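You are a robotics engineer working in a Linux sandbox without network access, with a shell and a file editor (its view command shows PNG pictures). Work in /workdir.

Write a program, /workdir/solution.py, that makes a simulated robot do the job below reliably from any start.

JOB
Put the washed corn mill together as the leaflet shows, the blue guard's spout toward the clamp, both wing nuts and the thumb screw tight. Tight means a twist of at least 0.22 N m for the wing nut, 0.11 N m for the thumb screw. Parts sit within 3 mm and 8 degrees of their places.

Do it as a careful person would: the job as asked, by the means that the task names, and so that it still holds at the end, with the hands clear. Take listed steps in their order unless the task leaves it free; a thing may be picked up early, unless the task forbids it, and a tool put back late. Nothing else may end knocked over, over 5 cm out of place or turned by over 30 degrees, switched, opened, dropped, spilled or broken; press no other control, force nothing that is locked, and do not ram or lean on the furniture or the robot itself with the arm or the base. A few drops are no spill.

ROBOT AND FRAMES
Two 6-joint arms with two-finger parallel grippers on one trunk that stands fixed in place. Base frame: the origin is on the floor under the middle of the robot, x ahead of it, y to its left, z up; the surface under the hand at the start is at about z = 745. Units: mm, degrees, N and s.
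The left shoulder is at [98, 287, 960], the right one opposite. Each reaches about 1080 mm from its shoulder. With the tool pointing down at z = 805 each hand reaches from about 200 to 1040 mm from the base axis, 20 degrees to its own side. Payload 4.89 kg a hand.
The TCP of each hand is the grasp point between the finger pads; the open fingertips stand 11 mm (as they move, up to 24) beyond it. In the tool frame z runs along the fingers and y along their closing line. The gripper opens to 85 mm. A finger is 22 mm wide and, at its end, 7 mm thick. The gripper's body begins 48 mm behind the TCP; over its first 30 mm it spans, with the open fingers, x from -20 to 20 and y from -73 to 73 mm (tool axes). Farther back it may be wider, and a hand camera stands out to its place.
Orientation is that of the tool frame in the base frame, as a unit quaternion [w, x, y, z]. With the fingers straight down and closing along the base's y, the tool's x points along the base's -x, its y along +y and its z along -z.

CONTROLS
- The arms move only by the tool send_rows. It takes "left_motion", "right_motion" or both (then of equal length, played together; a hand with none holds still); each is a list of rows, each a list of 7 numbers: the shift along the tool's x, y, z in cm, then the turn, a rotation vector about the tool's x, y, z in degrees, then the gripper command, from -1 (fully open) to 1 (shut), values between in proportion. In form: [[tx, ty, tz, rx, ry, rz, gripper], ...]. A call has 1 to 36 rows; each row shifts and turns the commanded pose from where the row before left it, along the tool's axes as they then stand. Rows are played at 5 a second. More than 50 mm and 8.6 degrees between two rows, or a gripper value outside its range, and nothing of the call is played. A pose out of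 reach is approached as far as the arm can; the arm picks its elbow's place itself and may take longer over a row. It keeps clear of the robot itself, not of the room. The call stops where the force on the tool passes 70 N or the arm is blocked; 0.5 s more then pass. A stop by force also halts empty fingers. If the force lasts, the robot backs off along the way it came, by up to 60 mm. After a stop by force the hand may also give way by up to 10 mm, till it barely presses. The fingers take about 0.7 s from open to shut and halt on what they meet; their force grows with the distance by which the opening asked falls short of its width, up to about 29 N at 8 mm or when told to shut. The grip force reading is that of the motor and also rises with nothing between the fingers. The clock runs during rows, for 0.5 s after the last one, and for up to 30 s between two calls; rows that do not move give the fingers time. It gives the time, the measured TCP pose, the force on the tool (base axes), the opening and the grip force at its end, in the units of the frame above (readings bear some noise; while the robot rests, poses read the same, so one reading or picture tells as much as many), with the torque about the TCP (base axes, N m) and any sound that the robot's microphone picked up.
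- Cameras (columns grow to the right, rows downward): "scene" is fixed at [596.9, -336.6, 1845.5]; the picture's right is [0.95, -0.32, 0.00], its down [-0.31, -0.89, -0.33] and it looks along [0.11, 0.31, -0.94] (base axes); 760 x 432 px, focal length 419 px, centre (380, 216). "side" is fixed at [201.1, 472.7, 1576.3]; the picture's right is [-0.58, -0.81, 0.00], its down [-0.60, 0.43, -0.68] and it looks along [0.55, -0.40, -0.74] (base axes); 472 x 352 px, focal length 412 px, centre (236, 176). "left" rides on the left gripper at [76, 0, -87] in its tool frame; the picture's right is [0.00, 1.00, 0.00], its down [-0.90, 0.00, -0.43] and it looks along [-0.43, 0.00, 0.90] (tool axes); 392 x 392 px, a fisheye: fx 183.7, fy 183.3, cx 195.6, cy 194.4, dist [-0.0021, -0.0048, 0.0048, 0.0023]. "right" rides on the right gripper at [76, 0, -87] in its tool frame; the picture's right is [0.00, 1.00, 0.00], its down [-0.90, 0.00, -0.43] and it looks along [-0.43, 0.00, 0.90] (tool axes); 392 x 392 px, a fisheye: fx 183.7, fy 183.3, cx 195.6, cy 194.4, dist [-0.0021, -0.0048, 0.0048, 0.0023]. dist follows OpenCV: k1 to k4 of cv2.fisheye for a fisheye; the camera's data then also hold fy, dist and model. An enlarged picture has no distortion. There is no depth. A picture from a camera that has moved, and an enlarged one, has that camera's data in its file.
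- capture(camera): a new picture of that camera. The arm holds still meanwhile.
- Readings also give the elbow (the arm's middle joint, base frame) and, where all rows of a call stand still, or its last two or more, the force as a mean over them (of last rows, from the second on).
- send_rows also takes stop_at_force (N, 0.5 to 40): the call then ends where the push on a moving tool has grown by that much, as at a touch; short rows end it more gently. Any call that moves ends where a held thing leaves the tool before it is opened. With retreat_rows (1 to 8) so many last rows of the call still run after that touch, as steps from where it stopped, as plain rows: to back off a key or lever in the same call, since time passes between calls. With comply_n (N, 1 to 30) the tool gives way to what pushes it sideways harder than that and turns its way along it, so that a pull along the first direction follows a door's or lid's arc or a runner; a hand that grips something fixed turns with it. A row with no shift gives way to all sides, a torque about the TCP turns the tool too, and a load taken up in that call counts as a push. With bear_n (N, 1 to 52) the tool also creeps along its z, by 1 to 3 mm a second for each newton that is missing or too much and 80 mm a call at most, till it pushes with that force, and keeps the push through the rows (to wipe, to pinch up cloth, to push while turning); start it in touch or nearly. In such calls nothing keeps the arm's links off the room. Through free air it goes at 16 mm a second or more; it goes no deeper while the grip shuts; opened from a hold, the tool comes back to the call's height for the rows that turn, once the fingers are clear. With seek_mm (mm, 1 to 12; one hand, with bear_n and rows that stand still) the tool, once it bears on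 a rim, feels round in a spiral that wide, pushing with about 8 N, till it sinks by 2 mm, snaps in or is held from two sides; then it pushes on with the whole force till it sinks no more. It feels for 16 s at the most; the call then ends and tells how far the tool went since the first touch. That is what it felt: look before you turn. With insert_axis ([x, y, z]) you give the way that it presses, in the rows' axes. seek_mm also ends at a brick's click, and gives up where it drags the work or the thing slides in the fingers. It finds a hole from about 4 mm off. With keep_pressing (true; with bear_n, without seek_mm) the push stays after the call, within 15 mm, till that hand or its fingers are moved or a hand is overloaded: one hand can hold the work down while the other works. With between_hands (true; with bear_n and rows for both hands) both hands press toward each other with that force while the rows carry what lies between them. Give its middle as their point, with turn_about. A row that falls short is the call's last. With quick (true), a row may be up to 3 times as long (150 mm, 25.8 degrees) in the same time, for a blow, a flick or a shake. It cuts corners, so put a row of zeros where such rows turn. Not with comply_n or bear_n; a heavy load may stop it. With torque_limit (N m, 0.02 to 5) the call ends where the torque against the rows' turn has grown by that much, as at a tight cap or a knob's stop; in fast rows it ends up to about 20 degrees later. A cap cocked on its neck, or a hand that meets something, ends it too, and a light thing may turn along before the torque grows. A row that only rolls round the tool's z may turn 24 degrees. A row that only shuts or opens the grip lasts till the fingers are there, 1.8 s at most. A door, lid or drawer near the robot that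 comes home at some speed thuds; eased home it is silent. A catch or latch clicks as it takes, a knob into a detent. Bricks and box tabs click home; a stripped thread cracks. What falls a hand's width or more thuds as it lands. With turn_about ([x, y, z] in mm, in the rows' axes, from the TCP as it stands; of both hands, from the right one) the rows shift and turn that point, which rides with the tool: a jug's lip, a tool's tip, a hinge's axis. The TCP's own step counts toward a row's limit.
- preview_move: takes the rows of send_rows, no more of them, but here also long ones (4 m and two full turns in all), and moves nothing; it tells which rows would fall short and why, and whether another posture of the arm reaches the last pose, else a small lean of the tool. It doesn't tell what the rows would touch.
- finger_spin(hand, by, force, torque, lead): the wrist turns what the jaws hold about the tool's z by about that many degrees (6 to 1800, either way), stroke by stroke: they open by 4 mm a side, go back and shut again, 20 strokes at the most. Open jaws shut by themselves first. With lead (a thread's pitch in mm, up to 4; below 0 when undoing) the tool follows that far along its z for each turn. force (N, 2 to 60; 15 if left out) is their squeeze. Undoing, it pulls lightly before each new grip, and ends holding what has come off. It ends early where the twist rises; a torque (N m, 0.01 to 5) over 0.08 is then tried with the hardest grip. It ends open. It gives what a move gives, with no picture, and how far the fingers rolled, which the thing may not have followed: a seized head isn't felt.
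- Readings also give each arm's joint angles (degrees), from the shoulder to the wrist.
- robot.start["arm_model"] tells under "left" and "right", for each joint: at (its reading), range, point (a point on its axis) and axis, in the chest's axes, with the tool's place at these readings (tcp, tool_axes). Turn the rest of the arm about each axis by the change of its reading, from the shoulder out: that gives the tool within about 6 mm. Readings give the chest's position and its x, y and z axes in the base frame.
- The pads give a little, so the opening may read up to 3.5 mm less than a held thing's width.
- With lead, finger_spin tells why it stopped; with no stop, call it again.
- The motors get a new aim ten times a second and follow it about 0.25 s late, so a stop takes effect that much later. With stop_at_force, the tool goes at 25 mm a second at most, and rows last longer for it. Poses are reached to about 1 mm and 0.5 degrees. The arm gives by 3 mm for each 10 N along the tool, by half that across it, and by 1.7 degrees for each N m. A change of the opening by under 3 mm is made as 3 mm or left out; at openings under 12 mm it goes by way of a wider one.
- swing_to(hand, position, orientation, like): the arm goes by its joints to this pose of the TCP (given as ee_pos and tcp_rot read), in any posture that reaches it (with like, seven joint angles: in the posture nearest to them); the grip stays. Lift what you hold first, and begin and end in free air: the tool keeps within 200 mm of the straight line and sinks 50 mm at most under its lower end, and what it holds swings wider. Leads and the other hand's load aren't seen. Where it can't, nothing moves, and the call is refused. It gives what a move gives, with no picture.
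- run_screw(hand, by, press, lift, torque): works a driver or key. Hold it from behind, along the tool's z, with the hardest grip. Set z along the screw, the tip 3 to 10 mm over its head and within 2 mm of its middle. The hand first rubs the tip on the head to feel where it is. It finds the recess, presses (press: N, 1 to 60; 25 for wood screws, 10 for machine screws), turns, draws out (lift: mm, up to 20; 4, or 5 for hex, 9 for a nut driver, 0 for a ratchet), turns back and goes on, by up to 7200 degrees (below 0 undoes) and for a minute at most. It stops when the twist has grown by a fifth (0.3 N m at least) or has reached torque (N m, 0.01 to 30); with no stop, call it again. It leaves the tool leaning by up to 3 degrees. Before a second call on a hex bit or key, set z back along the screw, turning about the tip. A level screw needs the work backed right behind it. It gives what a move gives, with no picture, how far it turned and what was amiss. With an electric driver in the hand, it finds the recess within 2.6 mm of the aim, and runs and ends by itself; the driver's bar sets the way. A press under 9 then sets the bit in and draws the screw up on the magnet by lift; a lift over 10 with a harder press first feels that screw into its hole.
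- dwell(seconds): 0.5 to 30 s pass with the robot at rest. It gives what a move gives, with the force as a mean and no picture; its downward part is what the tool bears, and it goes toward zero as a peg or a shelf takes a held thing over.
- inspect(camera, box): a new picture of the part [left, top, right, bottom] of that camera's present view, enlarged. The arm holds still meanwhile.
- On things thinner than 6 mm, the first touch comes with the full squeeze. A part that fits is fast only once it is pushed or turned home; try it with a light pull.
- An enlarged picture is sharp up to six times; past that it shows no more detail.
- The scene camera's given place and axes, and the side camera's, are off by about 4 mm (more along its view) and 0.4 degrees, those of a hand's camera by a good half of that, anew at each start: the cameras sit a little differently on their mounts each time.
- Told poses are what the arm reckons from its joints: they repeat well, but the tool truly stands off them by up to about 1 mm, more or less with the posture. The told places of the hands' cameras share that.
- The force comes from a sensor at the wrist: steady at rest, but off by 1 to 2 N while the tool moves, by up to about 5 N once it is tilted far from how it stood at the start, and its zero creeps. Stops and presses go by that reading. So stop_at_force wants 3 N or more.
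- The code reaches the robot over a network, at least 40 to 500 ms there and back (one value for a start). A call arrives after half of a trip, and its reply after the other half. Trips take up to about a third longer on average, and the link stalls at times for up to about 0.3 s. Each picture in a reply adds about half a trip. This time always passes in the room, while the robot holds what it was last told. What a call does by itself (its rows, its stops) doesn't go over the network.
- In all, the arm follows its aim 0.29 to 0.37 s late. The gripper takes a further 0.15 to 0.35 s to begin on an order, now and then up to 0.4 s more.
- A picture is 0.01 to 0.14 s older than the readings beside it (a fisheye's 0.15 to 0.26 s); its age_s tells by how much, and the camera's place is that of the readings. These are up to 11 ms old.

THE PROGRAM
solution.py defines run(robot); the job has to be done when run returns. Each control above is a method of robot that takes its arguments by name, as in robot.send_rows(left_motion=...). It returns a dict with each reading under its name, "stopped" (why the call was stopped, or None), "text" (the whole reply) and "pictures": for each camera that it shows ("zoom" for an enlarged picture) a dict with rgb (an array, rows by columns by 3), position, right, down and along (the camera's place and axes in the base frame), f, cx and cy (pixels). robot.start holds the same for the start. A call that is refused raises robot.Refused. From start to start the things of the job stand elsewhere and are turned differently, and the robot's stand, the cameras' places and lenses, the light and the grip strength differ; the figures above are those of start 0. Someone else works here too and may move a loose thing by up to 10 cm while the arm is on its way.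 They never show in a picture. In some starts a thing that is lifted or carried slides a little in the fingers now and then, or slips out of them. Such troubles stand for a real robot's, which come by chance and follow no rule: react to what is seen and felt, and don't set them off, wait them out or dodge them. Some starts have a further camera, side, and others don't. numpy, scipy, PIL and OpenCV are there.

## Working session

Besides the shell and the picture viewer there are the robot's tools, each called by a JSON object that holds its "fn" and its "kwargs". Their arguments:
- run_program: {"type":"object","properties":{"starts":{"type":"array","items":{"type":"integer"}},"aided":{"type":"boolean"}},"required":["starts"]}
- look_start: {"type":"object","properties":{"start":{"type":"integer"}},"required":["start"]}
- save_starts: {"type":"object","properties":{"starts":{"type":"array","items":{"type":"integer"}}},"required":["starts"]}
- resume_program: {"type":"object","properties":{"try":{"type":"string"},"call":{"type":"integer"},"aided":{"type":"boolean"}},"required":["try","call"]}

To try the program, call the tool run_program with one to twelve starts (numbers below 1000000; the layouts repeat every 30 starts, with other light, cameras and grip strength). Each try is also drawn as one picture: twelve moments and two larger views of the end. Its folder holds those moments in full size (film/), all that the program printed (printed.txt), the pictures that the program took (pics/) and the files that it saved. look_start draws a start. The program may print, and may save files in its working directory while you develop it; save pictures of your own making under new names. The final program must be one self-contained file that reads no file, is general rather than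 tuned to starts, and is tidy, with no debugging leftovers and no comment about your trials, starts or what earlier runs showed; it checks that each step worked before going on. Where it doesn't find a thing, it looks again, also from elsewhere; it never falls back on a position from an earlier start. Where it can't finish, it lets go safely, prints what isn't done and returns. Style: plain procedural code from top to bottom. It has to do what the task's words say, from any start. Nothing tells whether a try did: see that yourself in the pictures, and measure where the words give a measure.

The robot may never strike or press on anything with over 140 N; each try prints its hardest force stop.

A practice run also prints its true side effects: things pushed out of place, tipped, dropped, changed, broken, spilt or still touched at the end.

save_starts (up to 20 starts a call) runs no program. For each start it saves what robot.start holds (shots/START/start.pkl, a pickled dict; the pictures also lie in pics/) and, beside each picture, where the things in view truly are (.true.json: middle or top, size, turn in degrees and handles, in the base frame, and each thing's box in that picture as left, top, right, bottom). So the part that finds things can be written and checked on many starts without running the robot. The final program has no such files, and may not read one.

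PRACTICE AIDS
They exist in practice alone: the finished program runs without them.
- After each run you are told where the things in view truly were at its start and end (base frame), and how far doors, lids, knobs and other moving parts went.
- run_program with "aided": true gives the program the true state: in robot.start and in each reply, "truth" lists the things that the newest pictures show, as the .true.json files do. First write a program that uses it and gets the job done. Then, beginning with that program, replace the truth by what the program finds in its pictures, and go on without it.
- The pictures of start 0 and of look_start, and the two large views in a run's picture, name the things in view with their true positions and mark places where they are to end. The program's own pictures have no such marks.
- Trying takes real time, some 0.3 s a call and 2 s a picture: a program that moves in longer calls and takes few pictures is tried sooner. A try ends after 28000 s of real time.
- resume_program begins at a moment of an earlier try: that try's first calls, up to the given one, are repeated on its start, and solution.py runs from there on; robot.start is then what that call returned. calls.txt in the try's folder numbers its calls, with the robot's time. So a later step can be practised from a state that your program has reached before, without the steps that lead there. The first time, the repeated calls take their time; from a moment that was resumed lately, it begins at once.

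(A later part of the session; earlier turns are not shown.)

```bash
cd /workdir && cat src/50_look.py src/55_find.py
```

```text
# ---------------------------------------------------------------- looking

FLAT, SLIDING = np.eye(6)[:, [0, 1, 2, 5]], np.eye(6)[:, [0, 1, 5]]
CLOSING_IN = (3, 2, 1.4, 1, 0.7, 0.5, 0.4, 0.3)
SEEN = 0.3  # the share of a thing's edges that a picture has to confirm


def named(name):
    return next(thing for thing in STATE["things"] if thing["name"] == name)


def middle_of(thing):
    return carry(thing["pose"], thing["model"]["middle"])


def pieces_of(thing):
    return thing.get("pieces", [thing])


def tilt_of(T):
    return angle(T[..., :3, 2], Z)


def picture(hand, point, size):
    """An enlarged picture, size mm across, of a place from where the hand is."""
    tool, lens, load = tool_of(hand), STATE["fisheye"][hand], held_by(hand)
    ray = carry(inv(tool @ STATE["lens"][hand]), point)
    half = np.clip(np.arctan2(size / 2, np.linalg.norm(ray)) * lens["f"], 32, 130)
    middle = unit(ray[:2]) * np.radians(angle(ray, Z)) * lens["f"] + (lens["cx"], lens["cy"])
    middle = np.clip(middle, half, np.array(lens["rgb"].shape[1::-1]) - half - 1)
    reply = STATE["robot"].inspect(camera=hand, box=[int(v) for v in (*(middle - half), *(middle + half))])
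    shot = dict(reply["pictures"]["zoom"], position=(tool @ STATE["lens"][hand])[:3, 3])
    return dict(make_view(shot, hand), load=load, fingers=(tool, opening_of(hand)),
                carried=np.zeros((0, 3)) if load is None else placed(load, "hull"))


def covered(views, thing):
    """The views, with all else that is known to stand near the thing as cover."""
    others = [t for t in STATE["things"] if t["pose"] is not None and not t["hand"]
              and not any(t is piece for piece in pieces_of(thing))]
    near = [placed(t, "hull") for t in others if np.linalg.norm(middle_of(t) - middle_of(thing))
            < t["model"]["radius"] + thing["model"]["radius"] + 120]
    return [dict(v, cover=np.concatenate([*near, v["carried"][:0 if v["load"] is thing else None]]))
            for v in views]


def aimed(hand, eye, target, roll=0.0, aside=-0.2):
    """Tool pose that puts the camera at eye, with the target well beside the fingers."""
    T = turn(Z, heading(target - shoulder(hand)) + roll) @ DOWN
    T = swing(carry(T, unit(Z + aside * X)), target - eye) @ T
    return pose(eye - carry(T, STATE["lens"][hand][:3, 3])) @ T


def viewpoints(hand, thing, count, facing=None, rolls=(0,)):
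    """Tool poses that show a thing well from different sides; the tool keeps its facing where it can."""
    middle, lens = middle_of(thing), STATE["lens"][hand]
    sides = [turn(Z, a)[:3, :3] @ turn(Y, s)[:3, 2] for s, step in ((8, 120), (25, 45), (42, 30), (56, 30))
             for a in range(0, 360, step)]
    eyes = [middle + (140 + 1.5 * thing["model"]["radius"] + more) * side for side in sides for more in (0, 70)]
    poses = [aimed(hand, eye, middle, roll, aside) for eye in eyes for roll in rolls for aside in (-0.2, 0.2)]
    if facing is not None:
        poses += [pose(eye - facing[:3, :3] @ lens[:3, 3], facing[:3, :3]) for eye in eyes]
    points, others, marks = obstacles(), obstacles(pieces_of(thing)), placed(thing, "rough")
    others = others[np.linalg.norm(others - middle, axis=1) < 300]
    options = []
    for T in poses:
        eye = (T @ lens)[:3, 3]
        off_axis = angle(middle - eye, (T @ lens)[:3, 2])
        if off_axis < 38 and slack(hand, T) > 2 and room(hand, T, points) > 14:
            seen = (unhidden(marks, others, eye, middle, 7.0)
                    & past_fingers(marks, eye, T, opening_of(hand)))
            sight = 1.5 * seen.mean() - np.linalg.norm(eye - middle) / 700 - (off_axis / 70) ** 2 - (angle(eye - middle, Z) / 100) ** 3
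            options.append((T, unit(eye - middle), sight))
    chosen, last = [], tool_of(hand) if facing is None else facing
    while options and len(chosen) < count:
        def worth(option):
            T, side, sight = option
            apart = min([angle(side, other) for _, other, _ in chosen] + [55]) / 55
            rolled = min([angle(T[:3, 1], other[:3, 1]) for other, _, _ in chosen] + [90]) / 90
            turning = np.linalg.norm(rotvec(inv(last) @ T))
            return sight + 0.7 * apart + (0.7 * rolled if len(rolls) > 1 else -0.2 * turning)
        chosen.append(max(options, key=worth))
        T, side, _ = chosen[-1]
        options = [o for o in options if angle(o[1], side) > 22 or angle(o[0][:3, 1], T[:3, 1]) > 45]
    return [T for T, _, _ in chosen]


def look_at(hand, thing, count=2, facing=None, rolls=(0,), spare=30):
    """Pictures of a thing from several sides."""
    open_if_empty(hand)
    spots, views = viewpoints(hand, thing, count, facing, rolls), []
    while spots:
        here = joints(hand, tool_of(hand))
        T = spots.pop(int(np.argmin([np.abs(joints(hand, T) - here).max() for T in spots])))
        if travel(hand, T):
            views.append(picture(hand, middle_of(thing), 2 * thing["model"]["radius"] + spare))
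    return views


def patch(thing, point, radius):
    """What lies of a thing within a radius of a point in its frame."""
    model = thing["model"]

    def within(key, reach):
        return np.linalg.norm(model[key] - point, axis=1) < reach

    edges = {key: model[key][within("at", radius)] for key in ("at", "along", "n1", "n2", "sharp")}
    return dict(thing, pieces=[thing], model=dict(
        model, **edges, middle=np.array(point, float), radius=radius,
        skin=model["skin"][within("skin", radius + 60)], rough=model["rough"][within("rough", radius)]))


def track(thing, views, reaches=CLOSING_IN, off=0):
    """The thing's pose near where it is thought to be, and the share of its edges that confirm it."""
    model, views = thing["model"], covered(views, thing)
    T = refine(model, jiggle(model, thing["pose"], views, off) if off else thing["pose"], views, reaches)
    length, share = agreement(model, T, views, reaches[-1])
    if tilt_of(T) < 15:
        level = refine(model, about(carry(T, model["middle"]), swing(T[:3, 2], Z)) @ T, views, reaches[-4:], FLAT)
        if agreement(model, level, views, reaches[-1])[0] > 0.86 * length:
            T = level
    return T, share


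def twirl(thing, T, views):
    """The pose turned about the thing's own axis to the heading that the pictures bear out best."""
    model, views = thing["model"], covered(views, thing)
    poses = T @ turn(Z, np.arange(0, 360 / thing["fold"], 6))
    return max(poses, key=lambda T: agreement(model, T, views, 1.0)[0])


def centre(hand, thing, turning=False):
    """Corrects a thing's place by one picture from where the hand is; tells whether the thing is there.

    It is moved across the line of sight alone, and level rather than up or down."""
    model, middle = thing["model"], middle_of(thing)
    views = covered([picture(hand, middle, 2 * model["radius"] + 20)], thing)
    sight = middle - camera_of(views[0])[:3, 3]
    level = unit(np.cross(sight + 1e-3 * X, Z))
    free = np.array([[*level, 0, 0, 0], [*unit(np.cross(level, sight) * [1, 1, 0.4]), 0, 0, 0], [0, 0, 0, *Z]])
    T = refine(model, thing["pose"], views, CLOSING_IN, free[:3 if turning else 2].T)
    trace("centre", thing, views, T, agreement(model, T, views)[1])
    if agreement(model, T, views)[1] < 0.8 * SEEN:
        return False
    thing["pose"] = T
    return True


def sight(hand, thing, turning):
    """Centres a thing from a spot close by, where neither the hand nor its load hides it."""
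    start, points, load = STATE["aim"][hand], obstacles(), held_by(hand)
    moves = [(0, 0, 0)] + [(r * np.cos(a), r * np.sin(a), up) for r in (18, 36, 65, 95) for up in (0, 30)
                           for a in np.radians(heading(start[:3, 1]) + np.arange(0, 360, 45))]

    def in_sight(T):
        view = dict(camera=hand, told=T @ STATE["lens"][hand], rgb=np.zeros((400, 400)), f=150, c=np.full(2, 200),
                    fingers=(T, opening_of(hand)), load=load, carried=carry(T @ load["grip"], load["model"]["hull"]))
        return len(seen_edges(thing["model"], thing["pose"], covered([view], thing)[0]))

    needed = min(room(hand, start, points) - 2, 8)
    spots = [T for T in pose(moves) @ start
             if all(slack(hand, P) > -1 and room(hand, P, points) > needed for P in straight(start, T, 18))]
    edges = np.array([in_sight(T) for T in spots])
    worth = edges / edges.max(initial=1) - np.array([np.linalg.norm((T - start)[:3, 3]) for T in spots]) / 180
    for k in np.argsort(-worth)[:2]:
        there = np.allclose(spots[k], start) or play(hand, straight(start, spots[k]) + [spots[k]])
        found = there and centre(hand, thing, turning)
        if not (glide(hand, start) and load["hand"]):
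            break
        if found:
            return True
    return False


def grounded(thing, T, views):
    """The pose, moved along the line of sight till the thing rests on the bench, if it nearly does."""
    model = thing["model"]
    points = carry(T, model["hull"])
    floor = floor_under(points)
    gap = np.min(points[:, 2] - floor) - np.clip(T[2, 2] * model["hull"][:, 2].min(), 0, 1)
    if abs(gap) > 4.5 or np.ptp(floor) > 0:
        return T
    sight = np.sum([unit(points.mean(0) - camera_of(view)[:3, 3]) for view in views], 0)
    T = pose((np.clip(gap, -0.5, 0.5) - gap) * sight / sight[2]) @ T
    return refine(model, T, covered(views, thing), CLOSING_IN[2:], SLIDING)


def sight_pads(hand):
    """Pictures of the finger pads, which show roughly how the hand's camera sits."""
    pads = []
    for width in (34, OPEN):
        set_fingers(hand, width)
        rest(hand)
        for side in (0, 180):
            T = tool_of(hand) @ turn(Z, side) @ shift(0, opening_of(hand) / 2, finger_tip(opening_of(hand)))
            view = dict(picture(hand, carry(T, (0, 3, -14)), 55), fingers=None)
            pads.append((T, view, seen_edges(PAD, T, view)))

    def pads_seen(mount):
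        STATE["mount"][hand] = mount
        return sum(edge_offsets(PAD, T, view, k, 0.5)[3].sum() for T, view, k in pads)

    STATE["mount"][hand] = max((shift(x, y) for x in np.arange(-6, 6.1, 0.75) for y in range(-6, 7)), key=pads_seen)
    STATE["pads"][hand] = [(PAD, T, view, 0) for T, view, _ in pads]


def calibrate(hand, thing):
    """Measures how the hand's camera really sits, from the finger pads and views of a thing; gives its height."""
    views = covered(look_at(hand, thing, 4, rolls=(-100, -50, 0, 50, 100)), thing)
    T, share = track(thing, views)
    for reach in (1.5, 1.5, 1.2, 1.2, 1, 1, 0.8, 0.8, 0.6, 0.5, 0.4, 0.4):
        rows, gaps, weights, middle = [], [], [], carry(T, thing["model"]["middle"])
        for model, at, view, loose in STATE["pads"][hand] + [(thing["model"], T, view, 1) for view in views]:
            points, side, offset, merit = edge_offsets(model, at, view, seen_edges(model, at, view), reach)
            camera = camera_of(view)
            local = side @ camera[:3, :3]
            rows.append(np.c_[-local, -np.cross(carry(inv(camera), points), local) / 300,
                              loose * side, loose * np.cross(points - middle, side) / 50])
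            gaps.append(offset)
            weights.append(merit ** 0.5 * 200 / max(len(merit), 200))
        move = robust_step(np.concatenate(rows), np.concatenate(gaps), np.concatenate(weights), reach)
        STATE["mount"][hand] = STATE["mount"][hand] @ pose(move[:3]) @ spin(move[3:6] / 300)
        T = pose(move[6:9]) @ about(middle, spin(move[9:] / 50)) @ T
    thing["pose"] = T
    trace("mount", hand, STATE["mount"][hand][:3, 3], np.degrees(rotvec(STATE["mount"][hand])), T[:3, 3],
          np.array([agreement(m, at, [v])[1] for m, at, v, _ in STATE["pads"][hand]]), agreement(thing["model"], T, views)[1])
    return T[2, 3]
# ---------------------------------------------------------------- searching the bench

TILE, TALLEST = 270, 146
FOUND = 0.65  # what the scores of a search and of a fit have to add up to
TILES = [(x, y) for k, y in enumerate((385, 195, 5, -185, -365)) for x in (-125, 25, 175)[::(-1) ** k]]


def grid_of(x0, x1, y0, y1, step):
    """Points a step apart on a rectangle at z = 0."""
    return np.mgrid[x0:x1:step, y0:y1:step, 0:1].reshape(3, -1).T


def scan(point, skew=0):
    """Two pictures of the bench round a point, from different sides."""
    hand, points, views = nearer_hand(point), obstacles(), []
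    open_if_empty(hand)
    for side in sorted((-95, 95), key=lambda y: abs(point[1] + y - tool_of(hand)[1, 3])):
        poses = (aimed(hand, point + (-back - skew * (side > 0), side, up), point)
                 for back in range(30, 400, 40) for up in (330, 390))
        T = next((T for T in poses if slack(hand, T) > 3 and room(hand, T, points) > 16), None)
        if T is not None and travel(hand, T):
            views.append(picture(hand, point, TILE))
    return views


def chroma(view):
    return view["tone"][..., [0, 2]] - view["tone"][..., 1:2]


def mat_colour(views):
    points = carry(STATE["bench"], grid_of(-140, 140, -420, 420, 10))
    return np.median(np.concatenate([values_at(chroma(v), project(v, points))[in_picture(v, project(v, points))]
                                     for v in views]), 0)


def prepare(view):
    """A picture with a mask for each colour."""
    tints = chroma(view) - STATE["mat colour"].get(view["camera"], 0)
    colours = cdist(tints.reshape(-1, 2), list(PALETTE.values())).argmin(1).reshape(tints.shape[:2])
    masks = {name: colours == k for k, name in enumerate(PALETTE)}
    grey = cv2.cvtColor(view["rgb"], cv2.COLOR_RGB2GRAY)
    odd = np.abs(np.log((grey + 25.0) / (cv2.medianBlur(grey, 41) + 25.0))) > 0.2
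    masks["steel"] |= odd & (masks["mat"] | masks["wood"])  # polished metal mirrors what it lies on, or a lamp
    masks["brass"] |= view["rgb"].min(-1) > 225
    return dict(view, masks={**masks, None: np.ones_like(colours, bool)})


def blot_out(thing, views, colours=tuple(PALETTE)):
    """Takes the colours off all that a known thing covers in the pictures."""
    for view in views:
        pixels, known = project(view, placed(thing, "hull")), np.zeros(view["rgb"].shape[:2], np.uint8)
        known[tuple(pixels[in_picture(view, pixels, 0)].astype(int).T[::-1])] = 1
        for colour in colours:
            view["masks"][colour] &= cv2.morphologyEx(known, cv2.MORPH_CLOSE, np.ones((11, 11))) == 0


def without_known(views, sought):
    """Pictures with masks for the colours of all that is not accounted for."""
    views = [prepare(view) for view in views]
    for thing in STATE["things"] + STATE["furniture"][:2]:
        if thing["pose"] is not None and thing is not sought:
            blot_out(thing, views)
    blot_out(STATE["furniture"][2], views, ["brass", "steel"])  # the wooden stands may pass for metal
    return views


def colourful(model, middles, views, colour):
    """Which places show some of a colour in most of the pictures that take them in."""
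    counts, votes = np.zeros((2, len(middles)))
    for view in views:
        pixels = project(view, middles)
        near = in_picture(view, pixels, -0.2 * model["radius"])
        if near.any():
            size = int(2 * model["radius"] * scale_of(view, middles[near].mean(0)))
            blurred = cv2.blur(np.float32(view["masks"][colour]), (size, size))
            counts += near
            votes += near & (values_at(blurred, pixels) > min(0.07, 1.6 / model["radius"]))
    return votes > 0.6 * counts


def rim_of(model, eye):
    """Some of the edge points that show from about an eye's direction."""
    side = tuple(np.round(5 * unit(eye - model["middle"])))
    if side not in model["rims"]:
        k = outline(model, model["middle"] + unit(np.array(side)) * np.linalg.norm(eye - model["middle"]))
        model["rims"][side] = k[np.linspace(0, len(k) - 1, 70).astype(int)]
    return model["rims"][side]


def sweep(model, attitudes, spots, views, spread, colour=None):
    """How well the pictures bear out a model in each attitude at each spot, from 0 to 1."""
    (edges, fills), counts = np.zeros((2, len(attitudes), len(spots)), np.float32), np.zeros(len(spots), np.float32)
    middles, inner = spots + carry(attitudes[0], model["middle"]), model["hull"][::len(model["hull"]) // 30]
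    for view in views:
        near = np.flatnonzero(in_picture(view, project(view, middles), -0.2 * model["radius"]))
        counts[near] += 1
        for i, A in enumerate(attitudes if len(near) else []):
            body = project(view, spots[near, None] + carry(A, inner))
            fill = np.where(in_picture(view, body), values_at(view["masks"][colour], body), 0.3).mean(1)
            fills[i, near] += fill
            likely = near[fill > 0.28]
            if len(likely):
                T = pose(spots[likely].mean(0)) @ A
                k = rim_of(model, carry(inv(T), camera_of(view)[:3, 3]))
                rim = project(view, spots[likely, None] + carry(A, model["at"][k]))
                edges[i, likely] += closeness(model, k, T, rim, view, spread)
    return edges * np.sqrt(fills) / np.maximum(counts, 2) ** 1.5


def grounds(radius, step):
    """Spots where a thing may lie, and its slope there: level, or leaning on an edge of the mat."""
    bench, local = STATE["bench"], grid_of(-240, 330, -520, 515, step)
    spots = carry(bench, local)
    yield np.c_[spots[:, :2], floor_under(spots)], UPRIGHT
    for out in (X, Y, -X, -Y):
        strip = abs(local @ out - MAT_HALF @ abs(out[:2])) < 0.7 * radius
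        for span in (0.5, 0.8, 1.5):
            yield spots[strip] - MAT_THICK * Z, spin(np.cross(Z, bench[:3, :3] @ out) * np.arctan(MAT_THICK / span / radius))


def guesses(thing, views, spread, count):
    """The likeliest poses of a thing that lies somewhere on the bench."""
    model, lies = thing["model"], []
    for lie in thing["lies"]:
        span = 360 / thing["fold"] if abs(lie[2, 2]) > 0.99 else 360
        lies += list(turn(Z, np.arange(0, span, np.degrees(2 * spread / model["radius"]))) @ lie)
    lies, scores, poses = np.array(lies), [], []
    for spots, slope in grounds(model["radius"], 1.4 * spread):
        attitudes = pose(rot=(slope @ lies)[:, :3, :3]) @ pose(-model["middle"])
        attitudes[:, 2, 3] += lies[:, 2, 3] - carry(attitudes, model["rough"])[..., 2].min(1) + 1
        spots = spots[colourful(model, spots + carry(attitudes[0], model["middle"]), views, thing["colour"])]
        score = sweep(model, attitudes, spots, views, spread, thing["colour"])
        i, j = np.nonzero(score > max(0.15, 0.6 * score.max(initial=0)))
        scores.append(score[i, j])
        poses.append(pose(spots[j]) @ attitudes[i])
    scores, poses, found = np.concatenate(scores), np.concatenate(poses), []
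    middles, axes = carry(poses, model["middle"]), poses[:, :3, 2 if thing["fold"] > 2 else 0]
    for place in thing["not at"]:
        scores[np.linalg.norm(middles - place, axis=1) < 0.5 * model["radius"]] = 0
    least = max(0.15, 0.55 * scores.max(initial=0))
    while len(found) < count and scores.max(initial=0) > least:
        k = scores.argmax()
        found.append(poses[k])
        same = (angle(axes, axes[k]) < 25) & (angle(poses[:, :3, 2], poses[k, :3, 2]) < 15)
        scores *= np.where(np.linalg.norm(middles - middles[k], axis=1) < 0.7 * model["radius"], 0.94 * ~same, 1)
    return found


def find(thing, views):
    """Looks for a thing in pictures of the bench; tells whether it is there."""
    model, best = thing["model"], (FOUND, None)
    spread = max(1.8, model["radius"] / 14)
    for T in guesses(thing, views, spread, 8):
        some = [v for v in views if in_picture(v, project(v, carry(T, model["middle"])), 10)]
        if len(some) > 1:
            T, share = track(dict(thing, pose=T, pieces=[thing]), some, CLOSING_IN[1:5], 1.3 * spread)
            score = sweep(model, [T], np.zeros((1, 3)), some, 1.8, thing["colour"])[0, 0]
            aloft = carry(inv(STATE["bench"]) @ T, model["hull"])[:, 2].min()
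            trace("merit", thing, T, score, share, aloft)
            if -MAT_THICK - 4 - model["radius"] / 6 < aloft < 16:
                best = max(best, (score + share, T), key=lambda option: option[0])
    if best[1] is not None:
        thing["pose"] = best[1]
        blot_out(thing, views)
    return best[1] is not None


def search(thing):
    """Looks for a thing round where it was last, then all over the bench, then once more from other sides."""
    points = list(carry(STATE["bench"], np.c_[TILES, np.zeros(len(TILES))]))
    if thing["pose"] is not None:
        last = np.r_[middle_of(thing)[:2], STATE["bench"][2, 3]]
        points = [last] + sorted(points, key=lambda point: np.linalg.norm(point - last))
    for skew in (0, 120):
        for point in points:
            if find(thing, without_known(scan(point, skew), thing)):
                return True
    return False


def fit_furniture(model, spots, yaws, views, colour=None):
    """The best level pose of a large thing, among some spots and headings."""
    attitudes = turn(Z, yaws)
    scores = sweep(model, attitudes, spots, [prepare(view) for view in views], 6, colour)
    i, j = np.unravel_index(scores.argmax(), scores.shape)
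    trace("furniture", scores.max())
    return refine(model, pose(spots[j]) @ attitudes[i], views, (10, 8, 6, 4, 3, 3, 2), SLIDING)


def furnish(bench, leaflet, unknown):
    """Notes where the bench stands; unknown is how high things may stand on it that are not yet found."""
    STATE["bench"] = bench
    STATE["furniture"] = [dict(model=model, pose=T, hand=None) for model, T in (
        (LEAFLET, leaflet), (TRAY, bench), (FIXTURES, bench),
        (make_model([box(-200, 220, -450, 480, -MAT_THICK, unknown)], 12), bench))[:4 if unknown else 3]]


def survey():
    """Finds the mat, the leaflet and the parts, and measures how the hands' cameras sit."""
    views = []
    for hand, side in HANDS.items():
        ahead = STATE["bench"][:3, 3] + (100, 60 * side, 0)
        travel(hand, aimed(hand, ahead + (-390, 200 * side, 520), ahead))
        views.append(picture(hand, ahead, 1000))
        sight_pads(hand)
        park(hand)
    views.append(make_view(STATE["robot"].capture(camera="scene")["pictures"]["scene"], "scene"))
    spots = carry(STATE["bench"], grid_of(-300, 300, -450, 450, 8))
    bench = STATE["bench"] = fit_furniture(MAT, spots, np.arange(-24, 25, 1.5), views)
    STATE["mat colour"] = {view["camera"]: mat_colour([view]) for view in views}
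    spots = carry(bench @ shift(z=-MAT_THICK), grid_of(120, 380, -300, 300, 8))
    leaflet = fit_furniture(LEAFLET, spots, heading(bench[:3, 0]) + np.arange(-20, 21, 2), views, "steel")
    furnish(bench, leaflet, TALLEST)
    trace("overview", views)

    views = [view for x, y in TILES for view in scan(carry(bench, (x, y, 0)))]
    STATE["mat colour"] = {hand: mat_colour([v for v in views if v["camera"] == hand]) for hand in HANDS}
    body = named("body")
    views = without_known(views, body)
    if not (find(body, views) or search(body)):
        raise RuntimeError("the body was not found")
    level = np.mean([calibrate(hand, body) for hand in HANDS])
    body["pose"][2, 3] = level
    bench = refine(MAT, shift(z=level - bench[2, 3]) @ bench, views, (6, 4, 3, 2, 1.5, 1), SLIDING)
    furnish(bench, refine(LEAFLET, leaflet, views, (6, 4, 3, 2, 1.5, 1), FLAT), TALLEST)
    trace("scanned", views)
    missed = [thing for thing in STATE["things"][1:] if not find(thing, views)]
    for thing in missed:
        search(thing)
    furnish(bench, STATE["furniture"][0]["pose"], 0)
```

```bash
cd /workdir && cat src/60_handle.py src/65_move.py
```

```text
# ---------------------------------------------------------------- choosing a grasp

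BACK_OFF, EASY = 45, 4.5


def level_line(thing):
    """The heading, in a thing's own frame, of the line across its axis that lies level."""
    return heading(np.cross(thing["pose"][2, :3], Z) + 1e-3 * X)


def grasps(thing):
    """Ways to pinch a thing as it lies: tool poses in its frame, the widths there, and costs.

    Slanting fingers may be slid along so that they pinch with their lower corners."""
    pitches = turn(Y, np.arange(-180, 180, 15))
    holds, widths, costs = [], [], []
    for point, width, depths, headings, slope, cost in thing["pinches"]:
        headings = level_line(thing) + np.arange(0, 180, 15) if headings is ANY_WAY else np.array(headings)
        lines = np.concatenate([pose(point) @ turn(Z, np.r_[headings, headings + 180] - 90) @ turn(X, a)
                                for a in {slope, -slope}])
        for (rank, depth), slide in product(enumerate(depths), (0, 7, -7)):
            some = (lines[:, None] @ pitches @ DOWN @ shift(-slide, 0, depth - finger_tip(width))).reshape(-1, 4, 4)
            tools = thing["pose"] @ some
            some = some[(tilt_of(tools) > 110) & (slide * tools[:, 2, 0] <= -abs(slide) / 5)]
            holds.append(some)
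            widths += [width] * len(some)
            costs += [cost + 0.3 * rank + abs(slide) / 7] * len(some)
    return np.concatenate(holds), np.array(widths), np.array(costs)


def posture_cost(hand, T, way):
    """Low for a tool that points down or has its camera on top, far from joint limits, at T and on its ways to and from there."""
    left = np.min([slack(hand, P) for P in (T, pose(way) @ T, T @ shift(z=-BACK_OFF))], 0)
    cost = (180 - tilt_of(T)) / 30 - 0.6 * T[..., 2, 0] + 4 / (np.abs(left) + 3) + np.abs(joints(hand, T)[..., 5]) / 250
    return np.where(left > 0, cost, np.inf)


def finger_room(hand, T, width, others, own, way):
    """Best gap for fingers that pinch at T, and how wide they open; way leads the closed hand off."""
    if headroom(T, width) < (0.5 if len(own) else -0.9):
        return -1, width
    closed = min(clearance(hand, pose(s * way) @ T, width, others) for s in (0, 0.3, 0.6, 1))
    best, points = (-1, width), np.concatenate([others, own])
    for spread in (22, 13, 7):
        wide = min(width + spread, OPEN)
        if best[0] < min(closed, spread / 2):
            gap = min(clearance(hand, T @ shift(z=-back), wide, points) for back in (0, 9, 25, BACK_OFF))
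            best = max(best, (min(closed, gap, spread / 2), wide))
    return best


def way_out(thing):
    """The shift that takes a thing off whatever it sits on or in."""
    if thing["name"] == "hopper" and np.linalg.norm(carry(inv(named("body")["pose"]), thing["pose"][:3, 3]) - (45, 0, 55)) < 18:
        return 38 * thing["pose"][:3, 2]
    own, points = placed(thing, "rough"), obstacles(pieces_of(thing))
    near = points[KDTree(own[:, :2]).query(points[:, :2], distance_upper_bound=8)[0] < 8, 2]
    caught = np.any((near > own[:, 2].min()) & (near < own[:, 2].max()))
    return max(30, caught * (near.max(initial=0) - own[:, 2].min() + 15)) * Z


def plan_move(thing, goals, goal_costs, way, hands=tuple(HANDS), slant=100, fall=0):
    """The best hand, grasp and goal for taking a thing to one of some poses, or None.

    way leads from a goal to where the thing is brought in from; slant limits the tool's lean there;
    fall is how far above the goal it may be let go, where the fingers reach below it."""
    if thing["hand"]:
        hands, holds, widths, costs = [thing["hand"]], inv(thing["grip"])[None], [thing["width"]], 0
    else:
        holds, widths, costs = grasps(thing)
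    picks, places, lift = thing["pose"] @ holds, goals @ holds[:, None], way_out(thing)
    for tried in thing["tried"]:
        costs = costs + 1.5 * (np.abs(picks - tried)[:, :3] < [0.15, 0.15, 0.15, 4]).all((1, 2))
    total = np.full((len(hands), *places.shape[:2]), np.inf)
    for h, hand in enumerate(hands):
        first = np.zeros(1) if thing["hand"] else costs + posture_cost(hand, picks, lift)
        i, j = np.nonzero(np.isfinite(first)[:, None] & (180 - tilt_of(places) < slant))
        rolled = np.abs(joints(hand, places[i, j])[:, 5] - joints(hand, picks)[i, 5])
        total[h, i, j] = first[i] + 1.5 * posture_cost(hand, places[i, j], way) + rolled / 300
    total += goal_costs
    known, clouds, best = {}, {}, None

    def fingers_at(hand, T, width, part, way):
        spot = carry(T, (0, 0, finger_tip(width) - 10))
        key, cell = (hand, width, T.round(1).tobytes()), (spot / 15).round().tobytes()
        if key not in known:
            if cell not in clouds:
                clouds[cell] = obstacles(pieces_of(thing), spot)
            own = carry(part, thing["model"]["hull"])
            own = np.concatenate([own[np.linalg.norm(own - spot, axis=1) < 48], carry(part, thing["model"]["rough"])])
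            known[key] = finger_room(hand, T, width, clouds[cell], own[:0] if thing["hand"] else own, way)
        return known[key]

    for h, i, j in zip(*np.unravel_index(np.argsort(total, None), total.shape)):
        if total[h, i, j] >= (np.inf if best is None else best["cost"] - 0.5):
            break
        gap, wide = (9, OPEN) if thing["hand"] else fingers_at(hands[h], picks[i], widths[i], thing["pose"], lift)
        if gap > 0.4:
            above = shift(z=np.clip(0.6 - headroom(places[i, j], widths[i]), 0, fall))
            gap_there, wide_there = fingers_at(hands[h], above @ places[i, j], widths[i], above @ goals[j], way)
            cost = total[h, i, j] + 3 / (gap + 0.5) + 1 / (max(gap_there, 0) + 1) + above[2, 3]
            if gap_there > (-0.9 if thing["hand"] else 0.2) and (best is None or cost < best["cost"]):
                best = dict(hand=hands[h], hold=holds[i], width=widths[i], wide=wide, goal=goals[j],
                            above=above, wide_there=wide_there, cost=cost)
    return best


def alike(thing, T):
    """All poses in which a thing fits as it does at T."""
    poses = T @ turn(Z, np.arange(thing["fold"]) * 360 / thing["fold"])
    if thing["two_sided"]:
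        poses = np.concatenate([poses, poses @ about(thing["model"]["middle"], turn(X, 180))])
    return poses
# ---------------------------------------------------------------- picking up and setting down


def attitudes_at_rest(thing):
    """The attitudes in which a thing may be set down."""
    hinges = thing["hinges"]
    if hinges is ANY_WAY and thing["hand"]:
        hinges = [heading(thing["grip"][1, :3])]
    elif hinges is ANY_WAY:
        hinges = level_line(thing) + np.arange(0, 180, 180 if 20 < tilt_of(thing["pose"]) < 160 else 60)
    tilts = {sign * tilt for tilt in thing["rests"] for sign in (1, -1)}
    return [turn(X, tilt) @ turn(Z, -hinge) for tilt in tilts for hinge in hinges[:None if tilt else 1]]


def landing(thing, T):
    """How a thing comes to lie that is let go at a pose."""
    points = carry(T, thing["model"]["hull"])
    rights = tilt_of(T) < thing["rights"] + 1
    return about(points[np.argmin(points[:, 2])], swing(T[:3, 2], Z)) @ T if rights else T


def free_rests(thing, attitudes):
    """Poses in which a thing could be set down on the mat, well clear of the rest."""
    points, model = obstacles([thing]), thing["model"]
    grid = np.mgrid[-120:121:20, -400:401:20].reshape(2, -1).T
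    spots = carry(STATE["bench"], np.c_[grid, np.zeros(len(grid))])
    merit = (np.minimum(KDTree(points[:, :2]).query(spots[:, :2])[0], 110)
             + np.minimum((MAT_HALF - np.abs(grid)).min(1), 60)
             + 0.5 * np.minimum(np.max([slack(hand, pose(spots + 30 * Z) @ DOWN) for hand in HANDS], 0), 40)
             - 0.06 * np.linalg.norm(spots - middle_of(thing), axis=1))
    rests = []
    for _ in range(3):
        spot = spots[np.argmax(merit)]
        merit[np.linalg.norm(spots - spot, axis=1) < 110] = -np.inf
        for attitude in attitudes:
            T = attitude @ pose(-model["middle"])
            T = shift(z=-carry(T, model["hull"])[:, 2].min()) @ T
            rests += list(pose(spot) @ turn(Z, np.arange(0, 360, 30)) @ T)
    tree = KDTree(points)
    return np.array([T for T in rests if tree.query(carry(T, model["rough"]))[0].min() > 15
                     and floor_under(carry(T, model["rough"])).min() >= STATE["bench"][2, 3]]).reshape(-1, 4, 4)


def plan_relay(thing, onward, hands, attitudes=None):
    """A move that sets the thing down so that onward(thing) finds a better way from there."""
    rests, best = free_rests(thing, attitudes or attitudes_at_rest(thing)), None
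    costs = tilt_of(rests) / 20 + 4 * (tilt_of(rests) > thing["rights"] + 1)
    for _ in range(6):
        plan = plan_move(thing, rests, costs, 25 * Z, hands, fall=8) if len(rests) else None
        if plan is None:
            break
        lying = dict(thing, pose=landing(thing, plan["goal"]), hand=None, pieces=[thing])
        after = onward(lying, hands=tuple(HANDS))
        plan["cost"] += 40 if after is None else 2 * after["cost"]
        if best is None or plan["cost"] < best["cost"]:
            best = plan
        if after is not None and after["cost"] < EASY:
            break
        apart = np.linalg.norm(carry(rests - plan["goal"], thing["model"]["middle"]), axis=1)
        costs[(apart < 30) & (angle(rests[:, :3, 2], plan["goal"][:3, 2]) < 40)] += 3
    return best


def recognise(thing, views):
    """The thing's pose near where it is thought to be, or one that looks much alike; and the share seen."""
    model, middle, found = thing["model"], thing["model"]["middle"], []
    for other in [UPRIGHT, *thing["mistakes"]]:
        guess = dict(thing, pose=thing["pose"] @ about(middle, other), pieces=pieces_of(thing))
        T, share = track(guess, views, CLOSING_IN[1:], 2.5)
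        if thing["fold"] < 24 and thing["name"] != "body":
            T, share = track(dict(guess, pose=twirl(guess, T, views)), views, CLOSING_IN[2:])
        length = agreement(model, T, covered(views, guess))[0]
        found.append((length * (1 - 0.25 / max(share, 0.05)) * (0.9 if found else 1), T, share))
        trace("option", thing, T, length, share)
    return max(found, key=lambda option: option[0])[1:]


def locate(thing, hand, facing=None):
    """Measures how a thing lies now, and searches for it if it isn't where it was."""
    for attempt in range(5):
        views = look_at(hand, thing, 2, facing)
        T, share = recognise(thing, views)
        trace("locate", thing, views, T, share)
        if len(views) > 1 and share > SEEN:
            thing.update({"pose": grounded(thing, T, views), "not at": []})
            return
        if attempt > 1:
            thing["not at"] = thing["not at"] + [middle_of(thing)]
        if not search(thing):
            break
        if reach_over(hand, middle_of(thing)) < 5:
            hand, facing = nearer_hand(middle_of(thing)), None
    raise RuntimeError(f"the {thing['name']} could not be found")


def in_hand(thing):
    """Measures how a held thing sits in the fingers; tells whether it could.

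    One picture shows depth poorly. So the first, taken before the lift, only centres the thing,
    and the later ones show by how much it has slid since."""
    hand, model = thing["hand"], thing["model"]
    views = covered([picture(hand, middle_of(thing), 2 * model["radius"] + 25)], thing)
    tool = tool_of(hand)
    motions = np.kron(np.eye(2), tool[:3, :3])

    def fit(T, free=motions):
        T = refine(model, T, views, CLOSING_IN, free)
        return (*agreement(model, T, views), T)

    if thing["shown"] is None:
        T = refine(model, thing["pose"], views, CLOSING_IN, motions[:, [0, 1, 3, 5]])
        _, thing["share"], shown = fit(T)
        trace("held", thing, views, T, shown, thing["share"])
        thing.update(pose=T, grip=inv(tool) @ T, shown=inv(tool) @ shown)
        return thing["share"] > SEEN
    before = tool @ thing["shown"]
    fits = [fit(before, motions[:, [0, 1, 2, 4]]), fit(before)]
    if fits[1][0] < 1.1 * fits[0][0]:
        fits.pop()  # sliding along the pads is the likelier way to move
    if fits[-1][1] < max(0.75 * thing["share"], SEEN):
        pads = tool @ shift(z=finger_tip(thing["width"]) - 6)
        moves = [*turn(Y, range(-90, 91, 6)), *turn(X, range(-24, 25, 8)),
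                 *[shift(x, 0, z) for x in range(-9, 10, 3) for z in (-4, 0, 4, 8)]]
        starts = [pads @ M @ inv(pads) @ before for M in moves]
        starts += [before @ turn(Z, a) for a in range(15, 360, 15) if thing["name"] == "auger"]
        starts.sort(key=lambda T: -agreement(model, T, views, 1.0)[0])
        fits += [fit(T) for T in starts[:6]]
    _, share, T = max(fits, key=lambda result: result[0])
    marks = model["middle"] + model["radius"] * np.array([Z, -Z, X * (thing["fold"] < 24)])
    slid = np.linalg.norm(carry(T, marks) - carry(before, marks), axis=1).max() > 1.5
    trace("slid", thing, views, before, T, share, slid)
    sure = share > max(0.62 * thing["share"], SEEN)
    if slid and sure:
        T = T @ inv(before) @ thing["pose"]
        thing.update(pose=T, shown=inv(tool) @ T @ inv(thing["grip"]) @ thing["shown"], grip=inv(tool) @ T)
    return sure


def let_go(hand, width):
    """Opens the fingers and draws them back."""
    if held_by(hand):
        held_by(hand)["hand"] = None
    set_fingers(hand, width)
    glide(hand, STATE["aim"][hand] @ shift(z=-BACK_OFF))


def pick(thing, plan, lift):
    """Pinches a thing and lifts it; tells whether it is in the hand."""
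    hand = plan["hand"]
    thing["tried"].append(thing["pose"] @ plan["hold"])
    set_fingers(hand, plan["wide"])
    if not travel(hand, thing["pose"] @ plan["hold"] @ shift(z=-BACK_OFF)):
        return False
    if not centre(hand, thing):
        return False
    grasp = thing["pose"] @ plan["hold"]
    spare = headroom(grasp, plan["width"])
    low = shift(z=-spare - 0.3) @ grasp if spare < 2.5 else grasp  # the tips brush the mat beside a flat thing
    if glide(hand, low @ shift(z=-20)) and glide(hand, low, 5, stop_at_force=12):
        set_fingers(hand, 0)
        off = (inv(grasp) @ tool_of(hand))[:3, 3]
        trace("shut", hand, off, plan["width"])
        if -4.5 < opening_of(hand) - plan["width"] < 6 and opening_of(hand) > SHUT:
            grip = shift(-off[0], 0, -off[2]) @ inv(plan["hold"])
            thing.update(hand=hand, width=plan["width"], grip=grip, pose=tool_of(hand) @ grip, shown=None)
            if in_hand(thing):
                if glide(hand, pose(lift) @ STATE["aim"][hand], 20) and thing["hand"]:
                    return True
    let_go(hand, plan["wide"])
    return False


def set_down(thing, onward=lambda thing, hands: dict(cost=0)):
    """Sets a held thing down on the mat, if may be so that onward(thing) finds a good way from there."""
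    plan = plan_relay(thing, onward, None) or plan_relay(thing, onward, None, [pose(rot=thing["pose"][:3, :3])])
    trace("plan", thing, plan)
    if plan is None:
        return
    hand, goal = plan["hand"], plan["above"] @ plan["goal"] @ inv(thing["grip"])
    if travel(hand, shift(z=min(thing["model"]["radius"] + 10, 50)) @ goal):
        if glide(hand, shift(z=6) @ goal, 4, stop_at_force=8):
            glide(hand, shift(z=-0.5) @ goal, 2, stop_at_force=8)
        let_go(hand, plan["wide_there"])
        thing["pose"] = landing(thing, thing["pose"])


def fetch(thing, onward):
    """Gets a thing into a hand, setting it down on the way if need be, till onward(thing) has a plan."""
    def choose(hands):
        return onward(thing, hands=hands) or plan_relay(thing, onward, hands)

    if thing["pose"] is None and not search(thing):
        raise RuntimeError(f"the {thing['name']} could not be found")
    for _ in range(10):
        if not thing["hand"]:
            plan = choose(tuple(HANDS))
            hand = nearer_hand(middle_of(thing)) if plan is None else plan["hand"]
            locate(thing, hand, None if plan is None else thing["pose"] @ plan["hold"])
            plan = choose((hand,))
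            trace("plan", thing, plan)
            if plan is None or not pick(thing, plan, way_out(thing)):
                continue
        plan = onward(thing, hands=None) if in_hand(thing) else None
        if plan is not None:
            return plan
        set_down(thing, onward)
    raise RuntimeError(f"no hold was found on the {thing['name']}")
```

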